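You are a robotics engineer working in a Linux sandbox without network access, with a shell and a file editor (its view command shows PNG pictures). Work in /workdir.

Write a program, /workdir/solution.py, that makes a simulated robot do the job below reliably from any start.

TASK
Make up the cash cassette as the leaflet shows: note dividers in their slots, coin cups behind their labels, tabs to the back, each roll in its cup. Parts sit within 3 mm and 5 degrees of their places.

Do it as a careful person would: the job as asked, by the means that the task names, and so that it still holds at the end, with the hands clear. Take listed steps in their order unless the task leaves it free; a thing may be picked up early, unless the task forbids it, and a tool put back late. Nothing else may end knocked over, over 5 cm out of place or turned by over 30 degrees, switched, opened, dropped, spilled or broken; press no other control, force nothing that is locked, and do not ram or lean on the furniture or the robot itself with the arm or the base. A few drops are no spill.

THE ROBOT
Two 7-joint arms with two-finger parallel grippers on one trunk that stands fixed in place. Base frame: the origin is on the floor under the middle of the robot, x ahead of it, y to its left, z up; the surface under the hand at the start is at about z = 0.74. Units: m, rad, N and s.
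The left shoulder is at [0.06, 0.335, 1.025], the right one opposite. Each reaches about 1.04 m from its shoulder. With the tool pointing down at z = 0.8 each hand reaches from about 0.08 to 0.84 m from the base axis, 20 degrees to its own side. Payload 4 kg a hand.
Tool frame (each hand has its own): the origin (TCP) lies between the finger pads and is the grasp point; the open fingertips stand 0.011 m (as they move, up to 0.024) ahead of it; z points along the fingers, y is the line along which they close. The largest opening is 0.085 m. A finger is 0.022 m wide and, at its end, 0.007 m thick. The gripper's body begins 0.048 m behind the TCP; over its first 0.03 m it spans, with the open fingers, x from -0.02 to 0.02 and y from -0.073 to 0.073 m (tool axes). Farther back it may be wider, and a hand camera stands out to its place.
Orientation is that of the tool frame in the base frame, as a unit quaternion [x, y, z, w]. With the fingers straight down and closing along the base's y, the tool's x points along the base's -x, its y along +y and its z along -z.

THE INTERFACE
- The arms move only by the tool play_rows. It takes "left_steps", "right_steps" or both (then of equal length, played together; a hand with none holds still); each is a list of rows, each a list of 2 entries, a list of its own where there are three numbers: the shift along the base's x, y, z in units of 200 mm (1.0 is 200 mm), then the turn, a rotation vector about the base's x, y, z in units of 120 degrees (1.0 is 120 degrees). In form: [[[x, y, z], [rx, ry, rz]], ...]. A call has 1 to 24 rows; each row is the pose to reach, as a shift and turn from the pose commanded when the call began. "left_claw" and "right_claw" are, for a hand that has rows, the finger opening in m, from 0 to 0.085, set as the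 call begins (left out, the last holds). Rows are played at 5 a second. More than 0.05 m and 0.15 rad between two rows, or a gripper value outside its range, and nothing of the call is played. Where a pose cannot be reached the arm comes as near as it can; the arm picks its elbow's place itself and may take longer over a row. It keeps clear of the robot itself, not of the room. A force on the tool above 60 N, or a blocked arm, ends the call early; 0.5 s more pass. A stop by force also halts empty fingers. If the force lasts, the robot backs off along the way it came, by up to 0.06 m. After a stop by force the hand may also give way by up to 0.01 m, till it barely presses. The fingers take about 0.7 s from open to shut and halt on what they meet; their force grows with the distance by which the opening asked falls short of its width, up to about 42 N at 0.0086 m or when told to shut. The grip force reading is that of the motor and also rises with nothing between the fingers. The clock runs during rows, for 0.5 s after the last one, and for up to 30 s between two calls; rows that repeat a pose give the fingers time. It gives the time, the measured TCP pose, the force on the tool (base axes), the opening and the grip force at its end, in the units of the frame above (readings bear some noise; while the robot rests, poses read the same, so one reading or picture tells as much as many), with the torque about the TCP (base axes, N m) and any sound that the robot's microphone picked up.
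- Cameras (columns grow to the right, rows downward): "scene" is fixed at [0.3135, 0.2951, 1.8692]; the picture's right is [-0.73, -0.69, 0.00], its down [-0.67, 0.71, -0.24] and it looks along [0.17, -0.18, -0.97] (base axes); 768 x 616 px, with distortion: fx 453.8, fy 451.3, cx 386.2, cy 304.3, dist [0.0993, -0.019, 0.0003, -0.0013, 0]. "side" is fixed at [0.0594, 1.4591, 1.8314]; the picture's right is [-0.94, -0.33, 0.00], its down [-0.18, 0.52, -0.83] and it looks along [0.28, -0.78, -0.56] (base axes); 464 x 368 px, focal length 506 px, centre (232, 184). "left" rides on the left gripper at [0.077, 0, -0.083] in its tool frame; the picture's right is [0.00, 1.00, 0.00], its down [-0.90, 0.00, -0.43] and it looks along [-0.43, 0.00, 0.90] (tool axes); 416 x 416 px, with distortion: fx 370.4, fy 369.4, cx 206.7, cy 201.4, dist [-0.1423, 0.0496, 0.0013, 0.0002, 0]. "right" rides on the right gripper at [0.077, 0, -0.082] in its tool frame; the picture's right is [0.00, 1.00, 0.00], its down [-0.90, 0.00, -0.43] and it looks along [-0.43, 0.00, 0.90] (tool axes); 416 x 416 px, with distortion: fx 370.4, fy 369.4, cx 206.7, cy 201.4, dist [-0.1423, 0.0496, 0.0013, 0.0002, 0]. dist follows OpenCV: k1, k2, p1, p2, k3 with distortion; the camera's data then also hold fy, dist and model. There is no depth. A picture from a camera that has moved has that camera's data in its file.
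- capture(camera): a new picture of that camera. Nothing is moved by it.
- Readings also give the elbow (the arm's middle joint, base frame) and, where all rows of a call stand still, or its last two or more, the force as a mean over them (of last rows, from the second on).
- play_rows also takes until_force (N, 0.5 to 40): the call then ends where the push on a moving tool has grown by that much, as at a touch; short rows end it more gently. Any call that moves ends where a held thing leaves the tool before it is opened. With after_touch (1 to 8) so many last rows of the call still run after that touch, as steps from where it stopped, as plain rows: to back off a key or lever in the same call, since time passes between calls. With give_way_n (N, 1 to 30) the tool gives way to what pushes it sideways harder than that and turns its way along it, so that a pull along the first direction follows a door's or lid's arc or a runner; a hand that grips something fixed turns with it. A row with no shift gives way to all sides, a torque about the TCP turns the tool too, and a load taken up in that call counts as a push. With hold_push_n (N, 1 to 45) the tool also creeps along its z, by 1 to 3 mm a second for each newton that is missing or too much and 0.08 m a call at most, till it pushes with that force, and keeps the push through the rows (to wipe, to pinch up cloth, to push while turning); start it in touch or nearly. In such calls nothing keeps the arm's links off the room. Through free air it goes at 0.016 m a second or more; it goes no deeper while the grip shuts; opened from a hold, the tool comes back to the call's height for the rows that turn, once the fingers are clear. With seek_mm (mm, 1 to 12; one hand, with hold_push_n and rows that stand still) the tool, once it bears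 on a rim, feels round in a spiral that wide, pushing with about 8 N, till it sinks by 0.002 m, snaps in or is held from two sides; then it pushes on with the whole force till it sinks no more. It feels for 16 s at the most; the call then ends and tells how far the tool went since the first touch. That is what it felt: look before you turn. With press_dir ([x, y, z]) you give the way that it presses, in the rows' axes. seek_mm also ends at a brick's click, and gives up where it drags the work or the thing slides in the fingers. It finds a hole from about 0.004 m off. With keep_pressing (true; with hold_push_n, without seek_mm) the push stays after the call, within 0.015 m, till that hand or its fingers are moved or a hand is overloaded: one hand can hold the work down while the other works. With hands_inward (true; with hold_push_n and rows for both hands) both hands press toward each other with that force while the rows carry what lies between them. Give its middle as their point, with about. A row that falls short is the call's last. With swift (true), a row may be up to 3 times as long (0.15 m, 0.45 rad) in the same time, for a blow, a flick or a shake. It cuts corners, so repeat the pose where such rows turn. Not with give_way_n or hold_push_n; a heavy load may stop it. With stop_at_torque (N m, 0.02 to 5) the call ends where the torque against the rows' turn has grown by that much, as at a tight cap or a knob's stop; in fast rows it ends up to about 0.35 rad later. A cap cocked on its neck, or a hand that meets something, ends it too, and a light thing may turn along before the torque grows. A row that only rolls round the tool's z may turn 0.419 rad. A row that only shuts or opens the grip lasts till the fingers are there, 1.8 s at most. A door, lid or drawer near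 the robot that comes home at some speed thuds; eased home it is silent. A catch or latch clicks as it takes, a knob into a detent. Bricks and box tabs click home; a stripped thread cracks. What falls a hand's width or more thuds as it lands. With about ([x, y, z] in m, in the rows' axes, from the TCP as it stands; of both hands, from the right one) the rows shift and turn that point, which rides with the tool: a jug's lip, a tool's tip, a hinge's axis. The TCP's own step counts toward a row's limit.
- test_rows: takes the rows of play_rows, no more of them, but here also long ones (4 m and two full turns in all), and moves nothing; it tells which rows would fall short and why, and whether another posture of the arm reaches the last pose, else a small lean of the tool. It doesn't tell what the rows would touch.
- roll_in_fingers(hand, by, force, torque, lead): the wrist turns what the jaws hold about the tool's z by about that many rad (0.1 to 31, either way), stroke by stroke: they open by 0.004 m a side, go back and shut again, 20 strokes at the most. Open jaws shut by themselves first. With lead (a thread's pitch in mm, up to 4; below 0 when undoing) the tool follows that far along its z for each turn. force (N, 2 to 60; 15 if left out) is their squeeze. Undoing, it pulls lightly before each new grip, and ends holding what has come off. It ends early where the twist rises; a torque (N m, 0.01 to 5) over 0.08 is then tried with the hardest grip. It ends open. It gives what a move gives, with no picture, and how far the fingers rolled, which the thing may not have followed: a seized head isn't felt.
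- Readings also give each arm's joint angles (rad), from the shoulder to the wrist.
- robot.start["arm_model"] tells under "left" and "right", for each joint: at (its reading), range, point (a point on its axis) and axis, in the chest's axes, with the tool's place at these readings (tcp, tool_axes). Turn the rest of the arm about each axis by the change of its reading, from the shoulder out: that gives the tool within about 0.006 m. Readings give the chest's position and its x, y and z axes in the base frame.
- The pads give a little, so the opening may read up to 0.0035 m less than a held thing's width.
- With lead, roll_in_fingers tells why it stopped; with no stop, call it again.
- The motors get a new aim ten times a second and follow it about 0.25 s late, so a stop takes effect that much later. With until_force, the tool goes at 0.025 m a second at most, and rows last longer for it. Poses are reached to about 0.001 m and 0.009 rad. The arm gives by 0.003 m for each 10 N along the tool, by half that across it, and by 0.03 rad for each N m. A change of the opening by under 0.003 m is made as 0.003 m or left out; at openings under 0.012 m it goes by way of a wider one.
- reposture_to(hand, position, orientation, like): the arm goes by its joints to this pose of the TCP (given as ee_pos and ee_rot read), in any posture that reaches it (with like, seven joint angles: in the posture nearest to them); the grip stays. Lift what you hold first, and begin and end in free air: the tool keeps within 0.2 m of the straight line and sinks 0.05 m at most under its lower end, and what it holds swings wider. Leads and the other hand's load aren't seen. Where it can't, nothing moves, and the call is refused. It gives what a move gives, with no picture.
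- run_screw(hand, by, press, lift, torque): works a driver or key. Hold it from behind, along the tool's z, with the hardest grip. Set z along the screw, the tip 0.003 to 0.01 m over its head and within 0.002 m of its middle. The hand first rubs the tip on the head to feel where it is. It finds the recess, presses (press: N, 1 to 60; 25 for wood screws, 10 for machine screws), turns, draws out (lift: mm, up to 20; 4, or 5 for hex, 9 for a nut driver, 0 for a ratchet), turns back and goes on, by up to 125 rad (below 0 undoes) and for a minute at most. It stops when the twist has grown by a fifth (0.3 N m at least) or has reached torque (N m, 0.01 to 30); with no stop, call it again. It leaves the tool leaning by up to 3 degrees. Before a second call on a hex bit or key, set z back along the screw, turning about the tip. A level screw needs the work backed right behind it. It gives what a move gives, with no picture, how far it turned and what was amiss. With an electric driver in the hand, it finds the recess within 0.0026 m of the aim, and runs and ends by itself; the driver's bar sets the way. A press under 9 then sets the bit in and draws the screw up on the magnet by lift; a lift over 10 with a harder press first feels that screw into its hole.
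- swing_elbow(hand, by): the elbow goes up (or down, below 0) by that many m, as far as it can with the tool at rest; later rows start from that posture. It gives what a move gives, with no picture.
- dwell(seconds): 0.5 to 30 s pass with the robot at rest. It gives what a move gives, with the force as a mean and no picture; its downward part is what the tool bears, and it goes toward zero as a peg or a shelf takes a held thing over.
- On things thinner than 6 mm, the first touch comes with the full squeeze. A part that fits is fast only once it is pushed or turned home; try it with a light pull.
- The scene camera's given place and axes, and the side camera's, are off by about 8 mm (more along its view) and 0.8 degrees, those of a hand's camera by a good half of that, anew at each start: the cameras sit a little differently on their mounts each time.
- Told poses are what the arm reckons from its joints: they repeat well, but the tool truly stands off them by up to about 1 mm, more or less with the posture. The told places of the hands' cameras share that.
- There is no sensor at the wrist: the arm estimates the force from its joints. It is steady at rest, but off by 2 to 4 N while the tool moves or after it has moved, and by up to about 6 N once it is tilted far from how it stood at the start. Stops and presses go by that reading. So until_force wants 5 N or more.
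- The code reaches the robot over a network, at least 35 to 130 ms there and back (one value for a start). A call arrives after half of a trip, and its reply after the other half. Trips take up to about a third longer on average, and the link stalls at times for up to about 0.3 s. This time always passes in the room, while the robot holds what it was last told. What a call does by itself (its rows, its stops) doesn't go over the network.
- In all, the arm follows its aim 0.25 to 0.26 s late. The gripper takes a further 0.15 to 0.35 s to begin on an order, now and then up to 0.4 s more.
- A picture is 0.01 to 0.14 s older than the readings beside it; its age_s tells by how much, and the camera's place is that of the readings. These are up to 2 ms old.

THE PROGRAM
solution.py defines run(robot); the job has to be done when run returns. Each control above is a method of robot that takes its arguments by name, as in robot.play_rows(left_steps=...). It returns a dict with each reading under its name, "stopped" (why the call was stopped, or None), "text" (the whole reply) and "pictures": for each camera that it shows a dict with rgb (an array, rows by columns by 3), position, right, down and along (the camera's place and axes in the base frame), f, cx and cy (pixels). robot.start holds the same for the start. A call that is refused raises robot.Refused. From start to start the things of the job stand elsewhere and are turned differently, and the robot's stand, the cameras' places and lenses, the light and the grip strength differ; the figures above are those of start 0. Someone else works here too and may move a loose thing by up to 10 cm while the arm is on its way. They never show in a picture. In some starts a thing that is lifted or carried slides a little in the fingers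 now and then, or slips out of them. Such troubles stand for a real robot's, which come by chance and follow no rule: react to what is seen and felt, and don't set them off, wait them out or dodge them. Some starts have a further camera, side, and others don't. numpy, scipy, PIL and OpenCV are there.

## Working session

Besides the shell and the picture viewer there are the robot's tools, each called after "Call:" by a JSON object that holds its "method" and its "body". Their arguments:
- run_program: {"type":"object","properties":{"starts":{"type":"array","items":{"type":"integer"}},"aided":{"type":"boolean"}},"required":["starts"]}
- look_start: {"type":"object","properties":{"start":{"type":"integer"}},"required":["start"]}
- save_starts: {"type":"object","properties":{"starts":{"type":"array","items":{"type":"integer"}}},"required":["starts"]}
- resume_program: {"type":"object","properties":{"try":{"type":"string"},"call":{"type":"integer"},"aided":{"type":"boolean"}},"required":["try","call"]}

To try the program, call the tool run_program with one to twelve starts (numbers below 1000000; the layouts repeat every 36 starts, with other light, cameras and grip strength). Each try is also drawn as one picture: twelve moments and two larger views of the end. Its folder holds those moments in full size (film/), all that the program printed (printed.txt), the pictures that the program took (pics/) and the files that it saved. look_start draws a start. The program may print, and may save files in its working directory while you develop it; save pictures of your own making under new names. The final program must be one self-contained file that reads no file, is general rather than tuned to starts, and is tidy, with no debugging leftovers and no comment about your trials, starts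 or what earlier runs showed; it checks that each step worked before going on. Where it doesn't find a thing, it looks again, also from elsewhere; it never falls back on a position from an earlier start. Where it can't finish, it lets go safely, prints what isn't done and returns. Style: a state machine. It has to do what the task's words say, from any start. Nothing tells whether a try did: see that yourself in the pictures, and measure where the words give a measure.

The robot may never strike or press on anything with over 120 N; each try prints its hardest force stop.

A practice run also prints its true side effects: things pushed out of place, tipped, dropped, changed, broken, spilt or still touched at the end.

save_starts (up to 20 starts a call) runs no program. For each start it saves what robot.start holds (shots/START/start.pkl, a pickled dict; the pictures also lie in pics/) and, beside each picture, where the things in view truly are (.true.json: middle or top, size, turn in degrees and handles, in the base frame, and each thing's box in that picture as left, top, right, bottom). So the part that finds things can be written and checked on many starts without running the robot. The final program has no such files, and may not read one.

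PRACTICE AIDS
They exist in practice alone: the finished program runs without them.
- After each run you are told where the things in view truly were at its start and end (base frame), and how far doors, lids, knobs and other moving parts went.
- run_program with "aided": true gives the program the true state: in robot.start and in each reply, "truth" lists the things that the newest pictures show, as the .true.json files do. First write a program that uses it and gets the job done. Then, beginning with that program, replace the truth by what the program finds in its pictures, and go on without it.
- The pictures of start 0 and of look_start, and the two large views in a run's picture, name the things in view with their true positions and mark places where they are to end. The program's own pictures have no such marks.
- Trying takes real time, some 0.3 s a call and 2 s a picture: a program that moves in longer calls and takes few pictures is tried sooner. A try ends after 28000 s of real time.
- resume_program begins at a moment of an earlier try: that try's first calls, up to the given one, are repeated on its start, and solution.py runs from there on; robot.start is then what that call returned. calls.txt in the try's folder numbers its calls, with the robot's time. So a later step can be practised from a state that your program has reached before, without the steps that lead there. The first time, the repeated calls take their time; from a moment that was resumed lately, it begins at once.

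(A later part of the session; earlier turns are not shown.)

```bash
cd /workdir && cat src/70*
```

```text
# ---------------------------------------------------------------- planning

HOVER = 45 * MM                # above a grasp, for the last look
CARRY_HEIGHT = TABLE + 0.068   # of a load's foot: above the tabs and the dividers
CLEAR_HEIGHT = TABLE + 0.10    # of an empty hand's TCP
HEADROOM = 6 * MM              # below a load, in case it slides in the fingers
LANE = 70 * MM                 # this far behind the cassette's middle a hand passes the leaflet
GAP = 0.8 * MM
HAND_GAP = 12 * MM
RELAY_COST = 2.0
MEETING_SPOT = (-0.02, 0.0, 0.13)


@dataclass
class Plan:
    arm: Arm
    grasp: Grasp
    pose: np.ndarray         # of the thing as it lies, the way round in which it is to be taken
    cost: float
    back: np.ndarray = None  # from the grasp to where the hand hovers before it
    relay: "Plan" = None     # how the other hand takes the thing over

    @property
    def tool(self):
        return self.pose @ self.grasp.pose


def grasping_boxes(grasp):
    return np.vstack([hand_boxes(grasp.opening), finger_boxes(grasp.width)])


def release_height(bulk, boxes, tool, most):
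    """How far above that pose the hand has to stay to be clear of everything; endless beyond the most."""
    height = 0.0
    while height <= most:
        room = bulk.room(boxes, raised(tool, height), UP * HOVER)
        if room > GAP:
            return height
        height += max(GAP - room, 0.5 * MM)
    return np.inf


def lifting_strain(arm, thing, pose, grasp):
    tool = pose @ grasp.pose
    if tool[2, 2] > -0.4:
        return np.inf
    return max(arm.strain(tool), arm.strain(raised(tool, max(CARRY_HEIGHT - thing.foot(pose), HOVER))))


def leaving_cost(arm, thing, grasp, bulk):
    """What it costs to let go at the seat; the hand may not lean to where the other one watches."""
    tool = thing.seat @ grasp.pose
    if tool[1, 2] * arm.side > 0.45:
        return np.inf
    return release_height(bulk, grasping_boxes(grasp), tool, thing.drop) / (6 * MM)


def approached(plan, thing, bulk):
    """The plan with its way in, and dearer by how tight that is; endlessly dear where there is none."""
    tool, hand, itself = plan.tool, hand_boxes(plan.grasp.opening), Bulk([(thing.shape.boxes, plan.pose)])
    for back in (unit(UP - tool[:3, 1] * tool[2, 1]) * HOVER, -tool[:3, 2] * HOVER):
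        room = bulk.room(grasping_boxes(plan.grasp), tool, back, enough=4 * MM)
        if room > GAP and itself.room(hand, tool, back) > GAP and all(
                body.room(hand, frame(back) @ tool, UP * 0.1) > GAP for body in (bulk, itself)):
            return replace(plan, cost=plan.cost + (4 * MM - room) / (3 * MM), back=back)
    return replace(plan, cost=np.inf)


def takings(arm, thing, pose, grasps):
    """The grasps that the arm can reach, the easiest first."""
    plans = [Plan(arm, grasp, twin, grasp.cost + lifting_strain(arm, thing, twin, grasp) + 3 * abs(tool[2, 1])
                  + sum(2 * abs(tool[:, 1] @ failed[:, 1]) for failed in thing.misgrasps
                        if np.linalg.norm(tool[:, 3] - failed[:, 3]) < 12 * MM))
             for twin in thing.twins(pose) for grasp in grasps for tool in [twin @ grasp.pose]]
    return sorted((plan for plan in plans if plan.cost < np.inf), key=lambda plan: plan.cost)


def plan_move(arm, thing, pose, grasps, bulk):
    """The easiest grasp by which the arm can take the thing at the pose and leave it in its seat."""
    strains = {grasp: lifting_strain(arm, thing, thing.seat, grasp) for grasp in grasps}
    options = [replace(plan, cost=plan.cost + strains[plan.grasp])
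               for plan in takings(arm, thing, pose, [grasp for grasp in strains if strains[grasp] < np.inf])]
    best, least = None, np.inf
    for plan in sorted(options, key=lambda plan: plan.cost):
        if plan.cost >= least:
            break
        plan = approached(plan, thing, bulk)
        if plan.cost < least:
            plan.cost += leaving_cost(arm, thing, plan.grasp, bulk)
        if plan.cost < least:
            best, least = plan, plan.cost
    return best


def meeting(giver, taker, holds, spot, bulk):
    """The least strain with which two hands can hold a thing together near the spot, and its pose then."""
    wrists = [carry(hold, (0, 0, -WRIST_TO_TCP)) for hold in holds]
    left = unit(wrists[0] - wrists[1]) * giver.side
    ahead = unit(np.cross(left, wrists[0] + wrists[1]))
    square = frame(axes=np.array([ahead, left, np.cross(ahead, left)]))
    options = []
    for lift, *angles in itertools.product((0, 0.04), both_ways(0, 20), both_ways(0, 20), both_ways(0, 20, 40)):
        pose = frame(spot + UP * lift) @ turn(*np.array(angles) * DEG) @ square
        tools = [pose @ holds[0], pose @ holds[1]]
        if all(tool[2, 2] < -0.25 for tool in tools):
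            options.append((lift / 0.04 + np.linalg.norm(angles) / 60 + sum(
                max(arm.strain(tool), arm.strain(tool @ shift(z=-2 * HOVER)))
                for arm, tool in zip((giver, taker), tools)), pose))
    return next((option for option in sorted(options, key=lambda option: option[0]) if all(
        bulk.room(hand_boxes(WIDE), option[1] @ hold, enough=0.02) > 0.012 for hold in holds)), (np.inf, None))


def plan_relay(giver, taker, thing, grasps, scene):
    """The easiest way for one hand to pick the thing up, and for the other to take it over and seat it."""
    bulk, itself = scene.bulk(thing), Bulk([(thing.shape.boxes, np.eye(4))])
    firsts = [approached(plan, thing, bulk) for plan in takings(giver, thing, thing.pose, grasps)[:1500]]
    seconds = [(cost + leaving_cost(taker, thing, grasp, bulk), grasp) for grasp in grasps
               for cost in [grasp.cost + lifting_strain(taker, thing, thing.seat, grasp)] if cost < np.inf
               and itself.room(hand_boxes(grasp.opening), grasp.pose, -grasp.pose[:3, 2] * HOVER) > 2 * MM]
    pairs = [(RELAY_COST + first.cost + cost, first, grasp) for first in firsts if first.cost < np.inf
             for cost, grasp in seconds if cost < np.inf and first.grasp.pose[:3, 2] @ grasp.pose[:3, 2] < 0.45]
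    best, least = None, np.inf
    for cost, first, grasp in sorted(pairs, key=lambda pair: pair[0])[:6000]:
        if cost >= least:
            break
        hold = first.grasp.pose @ shift(z=first.grasp.grope)
        room = Bulk([(hand_boxes(first.grasp.opening), hold)]).room(
            hand_boxes(grasp.opening), grasp.pose, -grasp.pose[:3, 2] * HOVER, enough=0.04)
        cost += (0.04 - room) / 0.01
        if room > HAND_GAP and cost < least:
            strain, pose = meeting(giver, taker, (hold, grasp.pose), carry(scene.middle, MEETING_SPOT), bulk)
            if cost + strain < least:
                least = cost + strain
                best = replace(first, cost=least, relay=Plan(taker, grasp, pose, least))
    return best


def plan_recovery(arms, thing, scene):
    """The easiest way for either hand, or both, to seat a thing however it lies."""
    grasps, bulk = [*thing.grasps(), *thing.rare_grasps()], scene.bulk(thing)
    plans = [plan_move(arm, thing, thing.pose, grasps, bulk) for arm in arms]
    if not any(plan and plan.cost < 2 * RELAY_COST + thing.drop / (6 * MM) for plan in plans):
        plans += [plan_relay(*pair, thing, grasps, scene) for pair in (arms, arms[::-1])]
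    return min(filter(None, plans), key=lambda plan: plan.cost + (plan.arm is not arms[0]), default=None)


def at_height(pose, height):
    return raised(pose, height - pose[2, 3])


def at_least(pose, height):
    return at_height(pose, max(pose[2, 3], height))


def round_leaflet(scene, start, end):
    """The corners of a level way that passes in front of the leaflet."""
    lane = scene.middle[0, 3] + LANE
    return [shift(lane - pose[0, 3]) @ pose for pose in (start, end)
            if pose[0, 3] > lane + 0.02 and abs(start[1, 3] - end[1, 3]) > 0.12]


def plan_route(arm, scene, thing, grip, routes):
    """The tool's level way along one of the routes, no higher than it takes to clear what lies between."""
    bulk, start = scene.bulk(thing, leaflet=False), arm.pose
    options = []
    for route in routes:
        stops = [at_height(pose @ grip, start[2, 3]) for pose in route]
        stops = [start, *round_leaflet(scene, start, stops[0]), *stops]
        way = [start] + [pose for a, b in zip(stops, stops[1:]) for pose in arm.leg(a, b, 0.02)]
        lift = 20 * MM
        for pose in way:
            while lift < 0.15 and min(bulk.room(thing.shape.boxes, raised(pose, lift - HEADROOM) @ inverse(grip), UP * HOVER),
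                                      bulk.room(hand_boxes(arm.opening), raised(pose, lift), UP * HOVER)) < 6 * MM:
                lift += 2 * MM
        strain = max(arm.strain(raised(pose, lift)) for pose in way)
        options.append((min(strain, 9) + len(way) / 40 - 2 * len(route), [raised(pose, lift) for pose in stops]))
    return min(options, key=lambda option: option[0])[1]


@dataclass
class Shove:
    """Two spread fingers go down beside the rack, then drive it ahead of them along an arc."""
    path: list
    opening: float
    end: np.ndarray


def arc(rack, length, angle):
    """The rack's poses along an arc that begins across its slots; its y points away from the robot."""
    return [rack @ turn(z=angle * part / 2) @ shift(y=length * part * np.sinc(angle * part / 2 / np.pi))
            @ turn(z=angle * part / 2) for part in np.linspace(0, 1, 5)]


def shoves(arm, scene, poses, pull, aside):
    """The ways to pull the rack by its farthest divider, or to push it by its body, through the poses."""
    others = scene.bulk(RACK, *scene.racked)
    for pitch, height in itertools.product(np.arange(0, 51, 5) * DEG, (0,) if pull else (4 * MM, 10.5 * MM)):
        if pull:
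            opening, back = WIDE, 9 * MM
            edge = (aside, max(slot[1, 3] for slot in scene.racked.values()) + 1.5 * MM, 53 * MM)
            touch = (-11 * MM, 0, tip_reach(opening) - 16 * MM)
        else:
            opening, back = 0.074, -4 * MM
            edge = (0, RACK.bounds[0, 1], height + 22 * MM * np.sin(pitch))
            touch = (11 * MM, 0, tip_reach(opening))
            if edge[2] > RACK.bounds[1, 2] - 2.5 * MM:
                continue
        hold = frame(edge) @ attitude(np.pi / 2, pitch) @ inverse(frame(touch))
        path = [pose @ hold for pose in [poses[0] @ shift(y=back)] + poses]
        if all(arm.strain(raised(tool, lift)) < 1 for tool in path for lift in (0, 0.08)) and all(
                others.room(hand_boxes(opening), tool, UP * HOVER) > 1.5 * MM for tool in path):
            yield Shove(path, opening, poses[-1])


def plan_pull(arm, scene):
    """The least pull that brings the dividers in the rack within reach, or else nearest to it."""
    others, boxes = scene.bulk(RACK, *scene.racked), loaded_rack(scene.racked.values()).boxes
    options = [(length * MM, angle * DEG) for length in range(10, 121, 5) for angle in range(-60, 61, 5)
               if abs(angle * DEG) * 33 <= length]
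    for length, angle in sorted(options, key=lambda option: np.hypot(option[0] / 0.05, option[1] / 0.4)):
        poses = arc(scene.rack, -length, angle)
        if any(others.room(boxes, raised(pose, 2.5 * MM)) < 2 * MM for pose in poses[1:]):
            continue
        short = arc(scene.rack, 7 * MM - length, angle * 0.85)[-1]
        if all(plan_move(arm, divider, short @ slot, divider.grasps(), others)
               for divider, slot in reversed(scene.racked.items())):
            aside = np.clip(-angle / length * 0.0015, -25 * MM, 25 * MM)
            for shove in shoves(arm, scene, poses, True, aside):
                return shove
    return None


def rack_astray(scene, rack):
    """How far the rack is from where it was found: 1 is 5 cm or 30 degrees."""
    return np.linalg.norm(np.array(apart(rack, scene.rack_home)) / (0.05, 30 * DEG))


def plan_push(arm, scene):
    """The push that brings the empty rack nearest to where it was found."""
    options = [arc(scene.rack, length * MM, angle * DEG) for length in range(10, 141, 5)
               for angle in range(-60, 61, 3) if abs(angle * DEG) * 55 <= length]
    for poses in sorted(options, key=lambda poses: rack_astray(scene, poses[-1]))[:60]:
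        if rack_astray(scene, poses[-1]) < rack_astray(scene, scene.rack) - 0.1:
            for shove in shoves(arm, scene, poses, False, 0):
                return shove
    return None
```

```bash
cd /workdir && cat src/80*
```

```text
# ---------------------------------------------------------------- the state machine

class State(Enum):
    SET_UP = auto()
    CHOOSE = auto()
    FIND = auto()
    HUNT = auto()
    PLAN = auto()
    PULL_RACK = auto()
    GRASP = auto()
    CARRY = auto()
    HAND_OVER = auto()
    ALIGN = auto()
    LOWER = auto()
    SET_DOWN = auto()
    CHECK = auto()
    RETURN_RACK = auto()
    INSPECT = auto()
    FINISH = auto()
    DONE = auto()


MOST_TRIES = 10
SIDESTEPS = np.array([0, 0, 0.7, -0.7, 1.4, -1.4]) * MM  # for each attempt at a seat
IN_SEAT = np.array([6 * MM, 3 * MM, 0, 0, 0, 3 * DEG])
CASSETTE_SPOTS = [(0.58, 0.0), (0.5, 0.15), (0.5, -0.15), (0.66, 0.0)]
CALIBRATION_VIEWS = [  # x and y of the spot on the cassette, distance, spin, pitch
    (-0.08, 0.06, 0.28, 70, 0), (-0.08, 0.06, 0.26, 0, 0), (-0.08, 0.06, 0.28, -100, 0),
    (-0.08, -0.06, 0.22, 0, 30), (0.04, 0.06, 0.26, 0, 30)]
SEARCH_SPOTS = {"left": [(0.0, 0.36), (0.12, 0.36), (-0.08, 0.5), (0.1, 0.55), (-0.08, 0.25), (0.0, 0.05)],
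                "right": [(-0.04, -0.32), (0.17, -0.31), (-0.06, -0.47), (0.12, -0.48), (0.05, -0.22), (0.0, -0.05)]}


class Job:
    def __init__(self, robot):
        readings = dict(robot.start)
        self.robot = robot
        self.arms = {name: Arm(robot, name, readings) for name in ("left", "right")}
        self.arm = self.arms["right"]
        self.scene = self.thing = self.plan = None
        self.views = []               # in which the thing was last found
        self.grip = None              # the tool's pose in the frame of the thing that it holds
        self.blocked = self.inspections = self.pushes = 0

    def run(self):
        state = State.SET_UP
        while state is not State.DONE:
            state = getattr(self, "on_" + state.name.lower())()

    # ------------------------------------------------------------ moving and looking

    def other(self, arm):
        return self.arms["left" if arm.name == "right" else "right"]

    def travel(self, arm, goal, height=CLEAR_HEIGHT, **options):
        """Go up, across and down, round the front of the leaflet."""
        start, end = at_least(arm.pose, height), at_least(goal, height)
        return arm.move(start, *(round_leaflet(self.scene, start, end) if self.scene else []), end, goal, **options)

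    def park(self, arm):
        if apart(arm.pose, arm.rest)[0] > 0.02:
            self.travel(arm, arm.rest)
        if arm.is_twisted():
            arm.straighten(arm.rest)

    def use(self, arm):
        self.park(self.other(arm))
        self.arm = arm

    def look_at(self, arm, target, distance, slant=(0, 5), spin=0):
        """A picture from about that far, the line of sight turned from plumb by so many degrees about x and y."""
        bulk = Bulk([(LEAFLET, self.scene.middle @ LEAFLET_FOOT), (hand_boxes(WIDE), self.other(arm).pose)])
        options = [(abs(aside) / 15 + abs(ahead) / 25 + abs(more) / 60 + farther / 0.05,
                    arm.viewpoint(target, distance + farther, turn(*np.add(slant, (aside, -ahead)) * DEG)
                                  @ attitude((spin + more) * DEG, PLUMB)))
                   for aside, ahead, more, farther in itertools.product(
                       (0, 10, -10), range(-20, 41, 10), (0, 30, -30), (0, 0.05, 0.12))]
        poses = [pose for _, pose in sorted(options, key=lambda option: option[0] + arm.strain(option[1]))]
        pose = next((pose for pose in poses if bulk.room(
            hand_boxes(WIDE), raised(pose, -0.03), UP * 0.09, enough=0.02) > 0.015), poses[0])
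        if not near(arm.pose, pose, 0.01, 3 * DEG):
            self.travel(arm, pose, claw=WIDE)
        view = arm.look()
        view.cover(hand_boxes(self.other(arm).opening), self.other(arm).pose)
        return view

    def survey(self, thing, spot, distance=0.27):
        """Look at a spot from three sides, for the thing and whatever else lies there."""
        aside = spot[1] - self.scene.middle[1, 3]
        self.use(self.other(self.arm) if aside * self.arm.side < -0.12 else self.arm)
        self.views = [self.look_at(self.arm, np.r_[spot[:2], TABLE + 0.025], distance, slant)
                      for slant in ((-21, 12), (0, -20), (21, 12))]
        return self.scene.survey(self.views, thing)

    def search(self, arm, things, distance=0.43):
        """Look over the table from one spot after another until none of the things is missing."""
        for x, y in SEARCH_SPOTS[arm.name]:
            if any(thing.missing for thing in things):
                self.use(arm)
                self.scene.update(self.look_at(arm, carry(self.scene.middle, (x, y, 0.02)), distance), things)

    def calibrate_camera(self, arm):
        """Find the cassette, and by views of it how the hand's camera sits; gives its pose and the views."""
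        for x, y in CASSETTE_SPOTS:
            self.travel(arm, arm.viewpoint(np.array([x, y, TABLE + 0.02]), 0.46, attitude(0, PLUMB)), claw=WIDE)
            views = [arm.look()]
            cassette = find_cassette(views[0])
            if cassette is None:
                continue
            cassette = on_table(cassette)
            for x, y, distance, spin, pitch in CALIBRATION_VIEWS:
                spot = carry(cassette, (x, y * arm.side, 0.02))
                self.travel(arm, arm.viewpoint(spot, distance, attitude(spin * DEG * arm.side, pitch * DEG)))
                views.append(arm.look())
            span = np.array([20 * MM, 20 * MM, 10 * MM, 0, 0, 1.5 * DEG])
            fits = [locate([view], CASSETTE, cassette, span, slack=FREE) for view in views]
            for _ in range(2):
                cassette = calibrate(views, [fit.pose for fit in fits])
                fits = [refine([view], CASSETTE, cassette, FREE) for view in views]
            if np.median([refine([view], CASSETTE, cassette, SNUG / 10).quality for view in views]) > 0.55:
                arm.mount.white = white_of(views[0], cassette)
                return cassette, views
            arm.mount.error = np.eye(4)
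        return None, []

    def look_at_seat(self, aside=0):
        """A picture from the working hand, and one from the side; none where the cassette isn't found."""
        helper = self.other(self.arm)
        side = self.look_at(helper, np.r_[self.thing.seat[:2, 3], TABLE + 0.065], 0.31 + 0.07 * aside,
                            (-47 * helper.side, -15 * aside), 90 * helper.side)
        views = [self.arm.look(), side]
        return views if self.scene.follow_cassette(*views) else []

    # ------------------------------------------------------------ holding

    def holds(self, plan=None):
        plan = plan or self.plan
        return max(plan.grasp.width - 5 * MM, 0.8 * MM) < plan.arm.opening < plan.grasp.width + 3 * MM

    def measure_grip(self, views, looseness=1):
        """See where the thing sits in the fingers; it slides mostly in the plane of the pads."""
        thing, across = self.thing, np.abs(self.grip[:3, 1]) > 0.7
        span = np.r_[10 * MM * ~across, 10 * DEG * across]
        play = np.r_[1.5 * MM * across, 0.8 * DEG * ~across] * looseness
        thing.pose = self.arm.pose @ inverse(self.grip)
        poses = [thing.pose @ turn(x=skew * DEG) for skew in (both_ways(0, 8, 16, 24) if self.plan.grasp.grope else [0])]
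        fit = thing.fit(views, poses, span, self.scene.parts(thing), 3, play)
        if fit.quality < 0.7:
            fit = max(fit, thing.fit(views, poses, span * 2.5, self.scene.parts(thing), 5, play), key=lambda fit: fit.quality)
        if fit.quality > 0.5:
            thing.pose, self.grip = fit.pose, inverse(fit.pose) @ self.arm.pose
        return fit.quality > 0.5

    def let_go(self, back=UP * 0.02):
        self.arm.set_fingers(self.plan.grasp.opening)
        clear = frame(back) @ self.arm.pose
        self.arm.move(clear, at_least(clear, CLEAR_HEIGHT + 0.02), pace=STEADY)

    # ------------------------------------------------------------ the states

    def on_set_up(self):
        for arm in self.arms.values():
            arm.straighten(arm.rest)
        for arm in self.arms.values():
            self.use(arm)
            cassette, views = self.calibrate_camera(arm)
            if cassette is None:
                return State.FINISH
            self.scene = self.scene or Scene(cassette, read_labels(views, cassette))
            self.search(arm, [thing for thing in self.scene.things if thing.hand == arm.name])
        return State.CHOOSE

    def on_choose(self):
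        undone = [thing for thing in self.scene.things if not thing.seated]
        if not undone or any(thing.tries >= MOST_TRIES for thing in undone):
            return State.RETURN_RACK
        self.thing = min((thing for thing in undone if type(thing) is type(undone[0])), key=lambda thing: thing.postponed)
        self.thing.tries += 1
        return State.HUNT if self.thing.stray else State.FIND

    def on_find(self):
        """Look for a thing that is expected to rest as it was laid out."""
        scene, thing, arm = self.scene, self.thing, self.arms[self.thing.hand]
        for distance in (0.43, 0.43, 0.33):
            self.search(arm, [thing], distance)
            if not thing.missing:
                self.use(arm)
                self.views = [self.look_at(arm, thing.middle(thing.pose), 0.24)]
                scene.update(self.views[0], [other for other in scene.things if not other.seated
                                             and (other.pose is None or apart(other.pose, thing.pose)[0] < 0.2)])
            if not thing.missing:
                return State.PLAN
        return State.HUNT

    def on_hunt(self):
        """Look for a thing that may lie anyhow: where it was last seen, round there, then everywhere."""
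        scene, thing = self.scene, self.thing
        scene.racked.pop(thing, None)
        thing.stray = True
        spots = [carry(scene.middle, (x, y, 0)) for x, y in itertools.product((-0.07, 0.07, 0.2), np.arange(-4, 5) * 0.15)]
        looks = [(spot, 0.3) for spot in spots]
        if thing.pose is not None:
            last = thing.middle(thing.pose)
            looks = [(last, 0.27), (last, 0.36)] + sorted(looks, key=lambda look: np.linalg.norm(look[0] - last))
        for spot, distance in looks:
            self.survey(thing, spot, distance)
            if not thing.missing and (distance > 0.27 or np.linalg.norm((thing.middle(thing.pose) - spot)[:2]) > 0.06):
                self.survey(thing, thing.middle(thing.pose))
            if not thing.missing:
                return State.CHOOSE if thing.seated else State.PLAN
        thing.tries += MOST_TRIES // 2
        return State.CHOOSE

    def on_plan(self):
        scene, thing = self.scene, self.thing
        self.plan = None
        if not scene.is_barred(thing):
            if not thing.stray:
                self.plan = plan_move(self.arm, thing, thing.pose, thing.grasps(), scene.bulk(thing))
            if not self.plan and thing in scene.racked and not thing.postponed:
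                return State.PULL_RACK
            self.plan = self.plan or plan_recovery([self.arm, self.other(self.arm)], thing, scene)
        if not self.plan:
            thing.postponed += 1
            return State.CHOOSE
        thing.pose = self.plan.pose
        return State.GRASP

    def drive_rack(self, shove):
        start = shove.path[0]
        self.travel(self.arm, raised(start, HOVER), claw=shove.opening)
        if self.arm.feel(start):
            self.arm.feel(*shove.path[1:], force=15.0)
        self.scene.rack = levelled(self.arm.pose @ inverse(shove.path[-1]) @ shove.end)
        self.scene.rack[2, 3] = TABLE
        back = self.arm.pose @ inverse(shove.path[1]) @ start
        self.arm.move(back, at_least(back, CLEAR_HEIGHT), pace=STEADY)
        self.scene.follow_rack(self.look_at(self.arm, self.scene.rack[:3, 3], 0.27))

    def on_pull_rack(self):
        shove = plan_pull(self.arm, self.scene)
        if not shove:
            self.thing.postponed += 1
            return State.PLAN
        self.drive_rack(shove)
        return State.CHOOSE

    def look_again(self):
        """From just above the thing, correct its pose; False where it doesn't lie as it was thought to."""
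        scene, thing, last = self.scene, self.thing, self.arm.look()
        shape, poses, others, span = thing.shape, thing.rivals(thing.pose), scene.parts(thing), FLAT * 0.3
        if thing.stray:
            poses, span = [thing.pose], FREE * thing.freedom * 0.15
        if thing in scene.racked:
            shape, poses, others = loaded_rack(scene.racked.values()), [scene.rack], scene.parts(RACK, *scene.racked)
        fits = [locate([*self.views, last], shape, pose, span, others) for pose in poses]
        fit = max(fits, key=lambda fit: fit.quality)
        if refine([last], shape, fit.pose, SNUG / 2, others).quality < 0.45 - 0.04 * (thing.tries - 1):
            return False
        thing.pose = fit.pose @ inverse(poses[0]) @ thing.pose
        return fit is fits[0]

    def on_grasp(self):
        thing, plan = self.thing, self.plan
        arm, grasp = plan.arm, plan.grasp
        self.use(arm)
        if not self.travel(arm, frame(plan.back) @ plan.tool, CLEAR_HEIGHT + 0.06 * thing.stray, claw=grasp.opening):
            thing.misgrasps.append(plan.tool)
            return State.CHOOSE
        if not self.look_again():
            return State.CHOOSE
        tool = thing.pose @ grasp.pose
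        if arm.feel(frame(plan.back * 0.8) @ tool, tool) or apart(arm.pose, tool)[0] < 2 * MM:
            if grasp.grope:
                arm.feel(tool @ shift(z=grasp.grope), pace=CREEP)
            arm.set_fingers(0.0)
            if self.holds():
                self.grip, self.blocked = inverse(thing.pose) @ arm.pose, 0
                return State.CARRY
        self.let_go(plan.back)
        thing.misgrasps.append(tool)
        thing.stray = thing.stray or len(thing.misgrasps) > 1 + (thing in self.scene.racked)
        return State.CHOOSE

    def on_carry(self):
        arm, thing, relay = self.arm, self.thing, self.plan.relay
        route = plan_route(arm, self.scene, thing, self.grip, [[relay.pose]] if relay else thing.routes(thing.seat))
        if relay:
            route.append(relay.pose @ self.grip)
        self.scene.racked.pop(thing, None)
        if arm.feel(raised(arm.pose, 0.02), force=20.0) and arm.move(*route, pace=STEADY, swift=True) and self.holds():
            return State.HAND_OVER if relay else State.ALIGN
        if self.holds():
            thing.misgrasps.append(self.plan.tool)
        return State.SET_DOWN

    def on_hand_over(self):
        giver, thing, relay = self.arm, self.thing, self.plan.relay
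        taker, hover = relay.arm, shift(z=-HOVER)
        self.travel(taker, relay.tool @ hover @ hover, claw=relay.grasp.opening)
        for _ in range(5):
            views = [giver.look(), taker.look()]
            for view, arm in zip(views, (taker, giver)):
                view.cover(hand_boxes(arm.opening), arm.pose)
            if not (self.holds() and self.measure_grip(views, 3)):
                break
            tool = thing.pose @ relay.grasp.pose
            if near(taker.pose, tool @ hover, 6 * MM, 5 * DEG) and taker.feel(tool @ hover, tool):
                taker.set_fingers(0.0)
                if self.holds(relay):
                    self.let_go((thing.pose @ inverse(self.plan.pose))[:3, :3] @ self.plan.back * 1.5)
                    self.use(taker)
                    self.plan, self.grip = relay, relay.grasp.pose
                    return State.CARRY
                taker.set_fingers(relay.grasp.opening)
            taker.move(tool @ hover, pace=STEADY)
        taker.move(taker.pose @ hover, pace=STEADY)
        self.use(giver)
        return State.SET_DOWN

    def way_in(self):
        """The tool's poses from above the seat down to where the thing is let go."""
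        thing = self.thing
        height = release_height(self.scene.bulk(thing), grasping_boxes(self.plan.grasp), thing.seat @ self.grip, 0.1)
        height = np.clip(height, 0.5 * MM, thing.drop + 6 * MM)
        steps = thing.entry(self.blocked)
        return [thing.seat @ shift(y=SIDESTEPS[self.blocked]) @ step @ self.grip
                for step in (at_least(steps[0], height + 3 * MM), *steps[1:], shift(*steps[-1][:2, 3], height))]

    def on_align(self):
        arm = self.arm
        for look in range(4):
            views = self.look_at_seat(look // 2)
            if not self.holds():
                return State.SET_DOWN
            if not views:
                continue
            seen = self.measure_grip(views)
            mouth = self.way_in()[0]
            if np.linalg.norm((mouth - arm.pose)[:2, 3]) > 0.05:
                return State.CARRY
            there = near(arm.pose, mouth, 2 * MM, 2 * DEG)
            arm.feel(at_least(arm.pose, mouth[2, 3]), at_least(mouth, arm.pose[2, 3]), mouth)
            if there and seen:
                break
        return State.LOWER if views else State.SET_DOWN

    def on_lower(self):
        arm, (mouth, *steps, last) = self.arm, self.way_in()
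        if self.holds() and (not steps or (arm.feel(steps[0], pace=CREEP) and arm.move(*steps[1:], pace=CREEP))):
            arm.feel(last, pace=CREEP * 1.5)
        if not self.holds():
            return State.SET_DOWN
        if arm.pose[2, 3] < max(last[2, 3] + 3 * MM, (self.thing.seat @ self.grip)[2, 3] + 11 * MM):
            self.let_go()
            return State.CHECK
        self.blocked += 1
        if self.blocked == len(SIDESTEPS):
            return State.SET_DOWN
        arm.move(at_least(arm.pose, mouth[2, 3] + 8 * MM), pace=SLOW)
        return State.ALIGN

    def on_set_down(self):
        """The thing has slipped out, or can't be brought farther: then it is lowered till it rests."""
        arm, thing = self.arm, self.thing
        if self.holds():
            arm.feel(raised(arm.pose, TABLE - thing.foot(arm.pose @ inverse(self.grip))))
        thing.pose, thing.missing, thing.stray = arm.pose @ inverse(self.grip), True, True
        self.let_go()
        return State.CHOOSE

    def on_check(self):
        thing = self.thing
        thing.pose, thing.stray = thing.seat, False
        views = self.look_at_seat()
        if views:
            fit = thing.fit(views, thing.rivals(thing.seat), IN_SEAT, self.scene.parts(thing), 1, SNUG / 2)
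            if fit.quality > 0.82 and thing.tint(views, fit.pose) > thing.coloured / 2:
                thing.pose = fit.pose
                thing.seated = thing.is_home()
        return State.CHOOSE if thing.seated else State.HUNT

    def on_return_rack(self):
        scene = self.scene
        if scene.rack is None or self.pushes == 3 or rack_astray(scene, scene.rack) < 0.5:
            return State.INSPECT
        self.pushes += 1
        self.use(self.arms["right"])
        scene.follow_rack(self.look_at(self.arm, scene.rack[:3, 3], 0.27))
        shove = plan_push(self.arm, scene)
        if shove:
            self.drive_rack(shove)
        return State.RETURN_RACK

    def on_inspect(self):
        """Look once more at all that has been seated."""
        self.inspections += 1
        seated = unseen = [thing for thing in self.scene.things if thing.seated]
        while unseen:
            group = [thing.seat[:3, 3] for thing in unseen if apart(thing.seat, unseen[0].seat)[0] < 0.135]
            seen = self.survey(unseen[0], np.mean(group, 0), 0.29)
            unseen = [thing for thing in unseen if thing not in seen]
        return State.FINISH if self.inspections == 3 or all(thing.seated for thing in seated) else State.CHOOSE

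    def on_finish(self):
        for arm in (self.arm, self.other(self.arm)):
            self.park(arm)
        undone = [thing.name for thing in self.scene.things if not thing.seated] if self.scene else ["everything"]
        print("Not done: " + ", ".join(undone) if undone else "The cassette is made up.")
        return State.DONE


def run(robot):
    Job(robot).run()
```

```bash
cd /workdir/dev && cat hook.py drop.py fs.py sim.py lib.py ed.py lg rv.py mont.py
```

```text
# ================= development hooks
import pickle as _pk, time as _time, traceback as _tb
np.set_printoptions(suppress=True,precision=1,linewidth=200)
_log=open('log.txt','w',buffering=1); _N={'view':0,'call':0,'job':None,'truth':None}
def LOG(*a): print(*a,file=_log)
_NAMES=dict(zip(COINS,['one cent','two cent','five cent','ten cent','twenty cent','fifty cent','one euro','two euro']))
def _six(p): return untwist(p)/[MM,MM,MM,DEG,DEG,DEG]
def _truths(thing):
    n='note divider' if isinstance(thing,Divider) else _NAMES[thing.name.rsplit(' ',1)[0]]+' '+thing.name.rsplit(' ',1)[1]
    return [t for t in _N['truth'] or [] if t['name']==n] or [t for t in _N.get('last',{}).values() if t['name']==n]
def _vs_truth(thing,pose):
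    T=_N['truth']
    if not T or pose is None: return ''
    n='note divider' if isinstance(thing,Divider) else _NAMES[thing.name.rsplit(' ',1)[0]]+' '+thing.name.rsplit(' ',1)[1]
    c=carry(pose,thing.shape.bounds.mean(0)); T=[t for t in T if t['name']==n]
    if not T: return ''
    t=min(T,key=lambda t:np.linalg.norm(c-t['centre']))
    return 'err%s yaw%.0f tilt%s'%((c-t['centre'])/MM,wrap(heading(pose)/DEG-t['yaw']-90*(n[0]!='n'),thing.turns*10),t['tilt'])
class _Robot:
    def __init__(s,r): s._r=r; s.start=r.start; s.Refused=r.Refused
    def __getattr__(s,n):
        f=getattr(s._r,n)
        def g(**k):
            _N['call']+=1
            try: o=f(**k)
            except s.Refused as e: LOG('   REFUSED',n,e); raise
            if o.get('truth'): _N['truth']=o['truth']; _N.setdefault('last',{}).update({t['name']:t for t in o['truth']})
            if n=='capture': _N['pic']=o['pictures'][k['camera']]
            elif o.get('stopped') or 'reach' in o['text'] or 'sound' in o['text'].lower() or 'heard' in o['text'].lower():
                LOG('   #%d'%_N['call'],'STOP',o.get('stopped'),'|',' '.join(l for l in o['text'].split('\n') if not l.startswith(('left_','right_','chest','time_s')))[:300])
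            if n=='reposture_to': LOG('   reposture',k['hand'])
            return o
        return g
def _wrap(cls,name,after):
    f=getattr(cls,name)
    def g(self,*a,**k):
        r=f(self,*a,**k); after(self,r,*a,**k); return r
    setattr(cls,name,g)
def _a_look(arm,v):
    _N['view']+=1; v.n=_N['view']; p=dict(_N['pic']); rgb=p.pop('rgb')
    cv2.imwrite('v%03d.jpg'%v.n,np.asarray(rgb)[...,::-1],[cv2.IMWRITE_JPEG_QUALITY,97,cv2.IMWRITE_JPEG_SAMPLING_FACTOR,cv2.IMWRITE_JPEG_SAMPLING_FACTOR_444])
    _N.setdefault('views',{})[v.n]=dict(pic=p,tool=arm.pose,opening=arm.opening,arm=arm.name,truth=_N['truth'],call=_N['call'])
_wrap(Arm,'look',_a_look)
def _a_feel(arm,r,*goals,**k):
    if not r: LOG('   feel stop: off',(arm.pose[:3,3]-goals[-1][:3,3])/MM,'F',arm.read('contact_force'),'w %.1f'%(arm.opening/MM))
_wrap(Arm,'feel',_a_feel)
_wrap(Arm,'set_fingers',lambda arm,r,o:LOG('   fingers %.0f: w %.1f f %.0f F'%(o/MM,arm.opening/MM,arm.read('grip_force')),arm.read('contact_force')))
def _a_fit(t,fit,views,poses,span,others,guesses=1,play=0.):
    J=_N['job']; pose=poses[0]
    if J.thing is t and not t.missing and _N['state'] not in ('hunt','inspect'):
        LOG('   fit v%d q%.2f s%.2f tint%.2f d'%(views[0].n,fit.quality,fit.share,t.tint(views,fit.pose)),_six(inverse(pose)@fit.pose),_vs_truth(t,fit.pose))
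        _N.setdefault('fits',[]).append(dict(views=[(v.n,v.told,v.covers) for v in views],name=t.name,start=pose,pose=fit.pose,span=span,play=play,q=fit.quality,state=_N['state'],seat=t.seat,cassette=J.scene.cassette,grasp=J.plan and J.plan.grasp.pose,poses={x.name:x.pose for x in J.scene.things},rack=J.scene.rack))
_wrap(Thing,'fit',_a_fit)
_wrap(Scene,'_sight_cassette',lambda s,f,v:LOG('   %s v%d q%.2f'%('anchor' if f.quality>.55 else 'WEAK CASSETTE',v.n,f.quality),_six(inverse(s.middle)@f.pose)))
_wrap(Scene,'follow_rack',lambda s,r,v:LOG('   rack v%d'%v.n,s.rack_missing,None if s.rack is None else _six(s.rack)[[0,1,5]],[_vs_truth(d,d.pose) for d in s.racked][:1]))
_wrap(Scene,'update',lambda s,r,v,things:any(t.missing for t in things) and LOG('   update v%d missing'%v.n,[t.name for t in things if t.missing]))
def _a_cal(J,r,arm):
    LOG('   cal',arm.name,None if r[0] is None else _six(r[0])[[0,1,5]],_six(arm.mount.error),np.round(arm.mount.white*100),r[0] is not None and read_labels(r[1],r[0]))
_wrap(Job,'calibrate_camera',_a_cal)
def _gs(p):
    g=p.grasp; return '%s w%.0f tip%s z%s'%(p.arm.name[0],g.width/MM,np.rint(carry(g.pose,(0,0,tip_reach(g.width)))/MM).astype(int),np.round(g.pose[:3,2],1))
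def _snap(s): return dict(poses={x.name:x.pose for x in s.things},flags={x.name:(x.missing,x.stray,x.seated) for x in s.things},racked=[x.name for x in s.racked],rack=s.rack,cassette=s.cassette,middle=s.middle,mat=list(s.mat))
_survey0=Scene.survey
def _survey(s,V,w):
    d=dict(name=w.name,views=[v.n for v in V],before=_snap(s)); r=_survey0(s,V,w); d['after']=_snap(s); _N.setdefault('drops',[]).append(d)
    for t in r:
        if t is w or d['before']['flags'][t.name]!=d['after']['flags'][t.name]:
            LOG('   survey v%d'%V[0].n,t.name,'MISSING' if t.missing else ('seated' if t.seated else 'stray %s up%s'%(np.rint(carry(inverse(s.cassette),t.middle(t.pose))/MM),t.pose[2,:3]))+' q%.2f '%refine(V,t.shape,t.pose,FREE*1e-3,s.parts(t),(2,)).quality+_vs_truth(t,t.pose).split(' yaw')[0])
    return r
Scene.survey=_survey
def _state(name):
    f=getattr(Job,name)
    def g(J):
        t=_time.process_time(); c=_N['call']; _N['state']=name[3:]
        r=f(J); x=''
        if name=='on_choose' and r in(State.FIND,State.HUNT): LOG('%s try %d #%d t%.0f'%(J.thing.name.upper(),J.thing.tries,c,J.arm.readings['time_s']))
        if J.thing: _N.setdefault('story',{}).setdefault(J.thing.name,[]).append(name[3:]+'>'+r.name)
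        if name=='on_plan' and r is State.GRASP:
            x=_gs(J.plan)+(' => '+_gs(J.plan.relay) if J.plan.relay else '')+' cost%.1f'%J.plan.cost
        if name=='on_set_up' and J.scene: x='\n      '.join(['']+[t.name+' '+_vs_truth(t,t.pose) for t in J.scene.things if _vs_truth(t,t.pose)])
        if name=='on_check' and J.thing.pose is not None: x='off %.1f mm %.1f deg'%tuple(np.array(J.thing.off_seat())/(MM,DEG))
        if name in('on_lower','on_carry'): x='F%s w%.1f'%(J.arm.read('contact_force'),J.arm.opening/MM)+(' TWISTED %s'%J.arm.read('joint angles') if J.arm.is_twisted() else '')
        if name not in('on_choose','on_release'): LOG(' %s>%s #%d cpu%.1f'%(name[3:],r.name,_N['call'],_time.process_time()-t),x)
        if name=='on_choose' and J.thing and STOP_AT and J.thing.name==STOP_AT: return State.RETURN_RACK
        return r
    setattr(Job,name,g)
for _n in [n for n in dir(Job) if n.startswith('on_')]: _state(_n)
STOP_AT=None
_CODE={'carry>SET_DOWN':'d','align>SET_DOWN':'a','lower>SET_DOWN':'l','hand_over>SET_DOWN':'X','hand_over>CARRY':'H','grasp>CHOOSE':'g','plan>CHOOSE':'N','check>HUNT':'c','lower>ALIGN':'b','pull_rack>CHOOSE':'p','pull_rack>PLAN':'P','find>HUNT':'F','hunt>CHOOSE':'.','nudge>CHOOSE':'n'}
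#EXTRA
def run(robot):
    J=None
    try:
        J=_N['job']=Job(_Robot(robot)); J.run()
    except Exception:
        LOG(_tb.format_exc()); print(_tb.format_exc()[-400:])
    if J and J.scene: print('t%.0f'%J.arm.readings['time_s'],'; '.join(n.replace(' note divider','D').replace(' ','')+':'+w for n,e in _N.get('story',{}).items() for w in [''.join(_CODE.get(k,'') for k in e)] if w))
    _pk.dump(dict(drops=_N.get('drops'),views=_N.get('views'),fits=_N.get('fits'),cassette=J.scene and J.scene.cassette,mounts={n:(a.mount.error,a.mount.white) for n,a in J.arms.items()}),open('data.pkl','wb'))
_rng=None
P_DROP={Divider:.7,Cup:.4,Roll:.3}
_move0=Arm.move
def _move(arm,*goals,**k):
    global _rng
    J=_N['job']
    if not k.get('swift') or J.thing.stray: return _move0(arm,*goals,**k)
    if _rng is None: _rng=np.random.default_rng(int(np.asarray(J.robot.start['pictures']['left']['rgb']).sum()))
    if _rng.random()>P_DROP[type(J.thing)]: return _move0(arm,*goals,**k)
    poses=[]
    for a,b in zip((arm.pose,)+goals,goals):
        if not near(a,b,.1*MM,.001): poses+=arm.leg(a,b,STEADY,.25)+[b]
    poses+=poses[-1:]*3; n=int(_rng.integers(0,len(poses)-3))
    for i in range(0,n,24):
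        if not arm._play(poses[i:min(i+24,n)],arm.pose,swift=True): return False
    arm._play(poses[n:n+3],arm.pose,claw=min(J.plan.grasp.width+.003,.085),swift=True)
    _move0(arm,raised(arm.pose,.05),claw=J.plan.grasp.opening); arm.set_fingers(0); LOG('   DROP')
    return False
Arm.move=_move
from rv import *
NM=dict(zip(COINS,['one cent','two cent','five cent','ten cent','twenty cent','fifty cent','one euro','two euro']))
class FA(Arm):
    def __init__(s,n): s.name=n; s.side=1 if n=='left' else -1
A={n:FA(n) for n in('left','right')}
def gs(p):
    if not p: return 'NONE'
    g=p.grasp; return 'c%.1f %s w%.0f tip%s z%s'%(p.cost,p.arm.name[0],g.width/MM,np.rint(carry(g.pose,(0,0,tip_reach(g.width)))/MM).astype(int),np.round(g.pose[:3,2],1))+(' => '+gs(p.relay) if p.relay else '')
def case(R,n,when='before'):
    d=[d for d in R.d['drops'] if d['views'][0]==n][0]; e=d[when]
    sc=Scene(e['cassette'],range(8)); sc.middle=e['middle']; sc.rack=sc.rack_home=e['rack']; sc.mat=e['mat']
    for x in sc.things: x.pose=e['poses'][x.name]; x.missing,x.stray,x.seated=e['flags'][x.name]
    sc.racked={x:p for x,p in sc.racked.items() if x.name in e['racked']}
    return sc,[t for t in sc.things if t.name==d['name']][0],[R.view(n) for n in d['views']]
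def truth(t,V):
    n='note divider' if isinstance(t,Divider) else NM[t.name.rsplit(' ',1)[0]]+' '+t.name.rsplit(' ',1)[1]
    return [x for x in V[-1].truth or [] if x['name']==n]
def err(t,V,pose):
    return min([np.linalg.norm(t.middle(pose)-x['centre'])/MM for x in truth(t,V)] or [-1])
if __name__=='__main__':
    ims=[];L=[]
    for a in sys.argv[4:]:
        s,n,ks=(a+':012').split(':')[:3]; R=Run(sys.argv[1]+'_start'+s); sc,t,V=case(R,int(n),'after')
        for k in ks: ims.append(draw(V[int(k)],[] if t.missing else [(t.shape,t.pose)],1,sc.parts(t))); L.append(a)
    mont(ims,'/workdir/view/a.png',int(sys.argv[2]),float(sys.argv[3]),L)
from lib import *
L=pickle.load(open('/workdir/dev/lay.pkl','rb'))
class Fake:
    def __init__(s,S): s.start=S
    def capture(s,camera): return s.start
S=pickle.load(open(f'/workdir/shots/0/start.pkl','rb'))
arms={h:Arm(Fake(S),h,dict(S)) for h in('left','right')}
import json
def truth(k):
    T={}
    for f in glob.glob(f'/workdir/shots/{k}/pics/*.true.json'):
        for t in json.load(open(f))['things']: T[t['name'],tuple(t['centre'])]=t
    return list(T.values())
N=['one cent','two cent','five cent','ten cent','twenty cent','fifty cent','one euro','two euro']
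def make(k):
    T=truth(k); c=L[k][0][:3,3].copy()
    fix={2:(-.145,-.07),5:(-.13,0),8:(-.07,-.01),26:(-.13,-.01),33:(-.08,-.01),14:(-.02,-.01)}.get(k,(0,0)); c[:2]+=fix
    c[0]=min((.5786,.6286,.6786),key=lambda x:abs(x-c[0]))
    sc=Scene(shift(c[0],c[1],TABLE),range(8))
    D=sorted([t for t in T if t['name']=='note divider'],key=lambda t:t['centre'][0])
    sc.rack=sc.rack_home=shift(*np.mean([d['centre'][:2] for d in D],0),TABLE)@turn(z=D[0]['yaw']*DEG)
    for d,s in sc.racked.items(): d.pose=sc.rack@s
    for i,n in enumerate(N):
        t=[t for t in T if t['name']==n+' cup']
        if t: sc.things[3+i].pose=shift(*t[0]['centre'][:2],TABLE)@turn(z=(t[0]['yaw']+90)*DEG)
    grid={2:(1,1.5),6:(1,.5),4:(1,-.5),1:(1,-1.5),7:(-1,1.5),3:(-1,.5),0:(-1,-.5),5:(-1,-1.5)}
    i,t=[(i,t) for i in range(8) for t in T if t['name']==N[i]+' roll'][0]
    M=shift(*t['centre'][:2],TABLE)@turn(z=(t['yaw']+90)*DEG)@shift(-grid[i][0]*.056,-grid[i][1]*.05)
    for i in range(8):
        p=M@shift(grid[i][0]*.056,grid[i][1]*.05); sc.mat.append(p); sc.things[11+i].pose=raised(p,ON_MAT+ROLLS[i].radius)
    return sc
def desc(t,p):
    if not p: return 'NONE'
    g=p.grasp.pose; tip=carry(g,(0,0,.024))/MM
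    return '%.0f,%.0f/p%.0f/s%.0f>%.0f/%.1f'%(tip[0],tip[1],np.arcsin(g[2,0])/DEG,heading(p.pose@g)/DEG,heading(t.seat@g)/DEG,p.cost)
if __name__=='__main__':
  for k in map(int,sys.argv[1:]) if len(sys.argv)>1 else range(36):
    t0=time.time(); sc=make(k); o=[]
    for t in sc.things:
        if t.pose is None: t.pose=t.seat; continue
        a=arms[t.hand]; p=plan_move(a,t,t.pose,t.seat,sc.bulk(t))
        if not p and t in sc.racked:
            s=plan_pull(a,sc)
            if s:
                o.append('PULL %.0f/%.0f'%tuple(np.array(apart(sc.rack,s.end))/(MM,DEG))); sc.rack=s.end
                for d,sl in sc.racked.items(): d.pose=sc.rack@sl
                p=plan_move(a,t,t.pose,t.seat,sc.bulk(t))
        if not p or p.cost>(11 if isinstance(t,Roll) else 3.3): o.append(t.name.replace(' ','')[:7]+':'+desc(t,p))
        t.pose=t.seat; sc.racked.pop(t,None)
    if rack_astray(sc,sc.rack)>.5:
        s=plan_push(arms['right'],sc); o.append('PUSH %.1f>%s'%(rack_astray(sc,sc.rack),s and '%.1f'%rack_astray(sc,s.end)))
    print(k,*o,'%.0fs'%(time.time()-t0))
import glob,pickle,sys,os,time
sys.path.insert(0,'/workdir/dev')
from mont import mont
for _f in sorted(glob.glob('/workdir/src/[0-9]*.py')): exec(compile(open(_f).read(),_f,'exec'))
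np.set_printoptions(suppress=True,precision=2,linewidth=200)
def loadv(run,name,mount,opening=0.085):
    p=pickle.load(open(f'/workdir/runs/{run}/{name}.pkl','rb')); v=View(p,mount)
    v.tool=v.told@inverse(frame((0.0765,0,-0.0825),Rotation.from_matrix(np.c_[[0,1,0],[-0.9025,0,-0.431],[-0.431,0,0.9025]]).as_matrix())); v.opening=opening; v.raw=p['rgb']; return v
def draw(v,items,sc=2,others=()):
    im=cv2.resize((getattr(v,'raw',v.rgb*255))[...,::-1].astype(np.uint8),None,fx=sc,fy=sc,interpolation=cv2.INTER_CUBIC)
    for sh,po in items:
        t=Trace(v,sh,po,2,others); g,w=t.matches()
        for p,gg,ww in zip(t.pixels,g,w):
            cv2.circle(im,tuple(np.rint(((p+.5)*sc-.5)*4).astype(int)),4,(0,200,0) if ww>0 and abs(gg)<1 else (255,0,255),-1,cv2.LINE_AA,2)
    return im
def sub(p,*pairs):
    p='/workdir/src/'+p; s=open(p).read()
    for a,b in zip(pairs[::2],pairs[1::2]):
        assert a in s,(p,a)
        s=s.replace(a,b)
    open(p,'w').write(s)
def between(p,a,b,new):
    p='/workdir/src/'+p; s=open(p).read(); i=s.index(a); j=s.index(b,i+1) if b else len(s)
    open(p,'w').write(s[:i]+new+s[j:])
#!/bin/bash
# usage: lg run from to
cat /workdir/runs/$1/log.txt | sed 's/  */ /g; s/\[ /[/g; s/ \]/]/g; s/stopped in row//; s/the force on the tool changed.*/force/; s/the held thing left.*/LEFT THE TOOL/; s/ cpu0\.[0-9]//' | cut -c1-${W:-150} | grep -v -E "find>PLAN|grasp>CARRY|align>LOWER|fingers [1-9]|^ [0-9a-z ]* (cup|roll|divider) err|${X:-anchor}" | awk -v a="$2" -v b="$3" '$0~a{p=1} p&&b!=""&&$0~b{exit} p{print}'
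from lib import *
class Run:
    def __init__(s,name):
        s.dir=glob.glob(f'/workdir/runs/{name}')[0]; s.d=pickle.load(open(s.dir+'/data.pkl','rb')); s.m={}
        for h,(e,w) in s.d['mounts'].items(): m=Mount(); m.error,m.white=e,w; s.m[h]=m
        s.cas=s.d['cassette']
    def view(s,n,told=None,covers=None):
        e=s.d['views'][n]; p=dict(e['pic']); p['rgb']=cv2.imread(s.dir+'/v%03d.jpg'%n)[...,::-1]
        v=View(p,s.m[e['arm']],e['tool'],e['opening']); v.raw=p['rgb']; v.n=n; v.truth=e['truth']; v.tool=e['tool']; v.opening=e['opening']
        if told is not None: v.told,v.covers=told,covers
        return v
    def scene(s,f):
        sc=Scene(f.get('cassette',s.cas),range(8)); sc.rack=f['rack']
        for t in sc.things: t.pose=f['poses'][t.name]; t.missing=t.pose is None
        return sc
    def fit(s,n):
        f=[f for f in s.d['fits'] if n in [v[0] for v in f['views']]]
        if not f: return None
        f=f[-1]; sc=s.scene(f); t=[t for t in sc.things if t.name==f['name']][0]
        return f,sc,t,[s.view(*v) for v in f['views']]
if __name__=='__main__':
    R=Run(sys.argv[1]); cols,scale=int(sys.argv[2]),float(sys.argv[3]); ims=[]
    for a in sys.argv[4:]:
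        n=int(a.rstrip('r')); x=None if a.endswith('r') else R.fit(n)
        if x: f,sc,t,V=x; ims.append(draw([v for v in V if v.n==n][0],[(t.shape,f['pose'])],scale,sc.parts(t)))
        else: ims.append(draw(R.view(n),[],scale))
    mont(ims,'/workdir/view/a.png',cols,1,labels=sys.argv[4:])
import sys, cv2, numpy as np
def mont(files, out, cols, scale=1.0, labels=None):
    ims=[cv2.imread(f) if isinstance(f,str) else f for f in files]
    ims=[cv2.resize(i,None,fx=scale,fy=scale,interpolation=cv2.INTER_CUBIC if scale>1 else cv2.INTER_AREA) for i in ims]
    h=max(i.shape[0] for i in ims); w=max(i.shape[1] for i in ims)
    rows=(len(ims)+cols-1)//cols
    M=np.zeros((rows*h,cols*w,3),np.uint8)
    for k,i in enumerate(ims):
        r,c=divmod(k,cols); M[r*h:r*h+i.shape[0],c*w:c*w+i.shape[1]]=i
        if labels: cv2.putText(M,str(labels[k]),(c*w+4,r*h+18),0,0.6,(0,255,255),2)
    cv2.imwrite(out,M)
if __name__=='__main__':
    mont(sys.argv[4:],sys.argv[1],int(sys.argv[2]),float(sys.argv[3]),labels=[f.split('/')[-1][:-4] for f in sys.argv[4:]])
```

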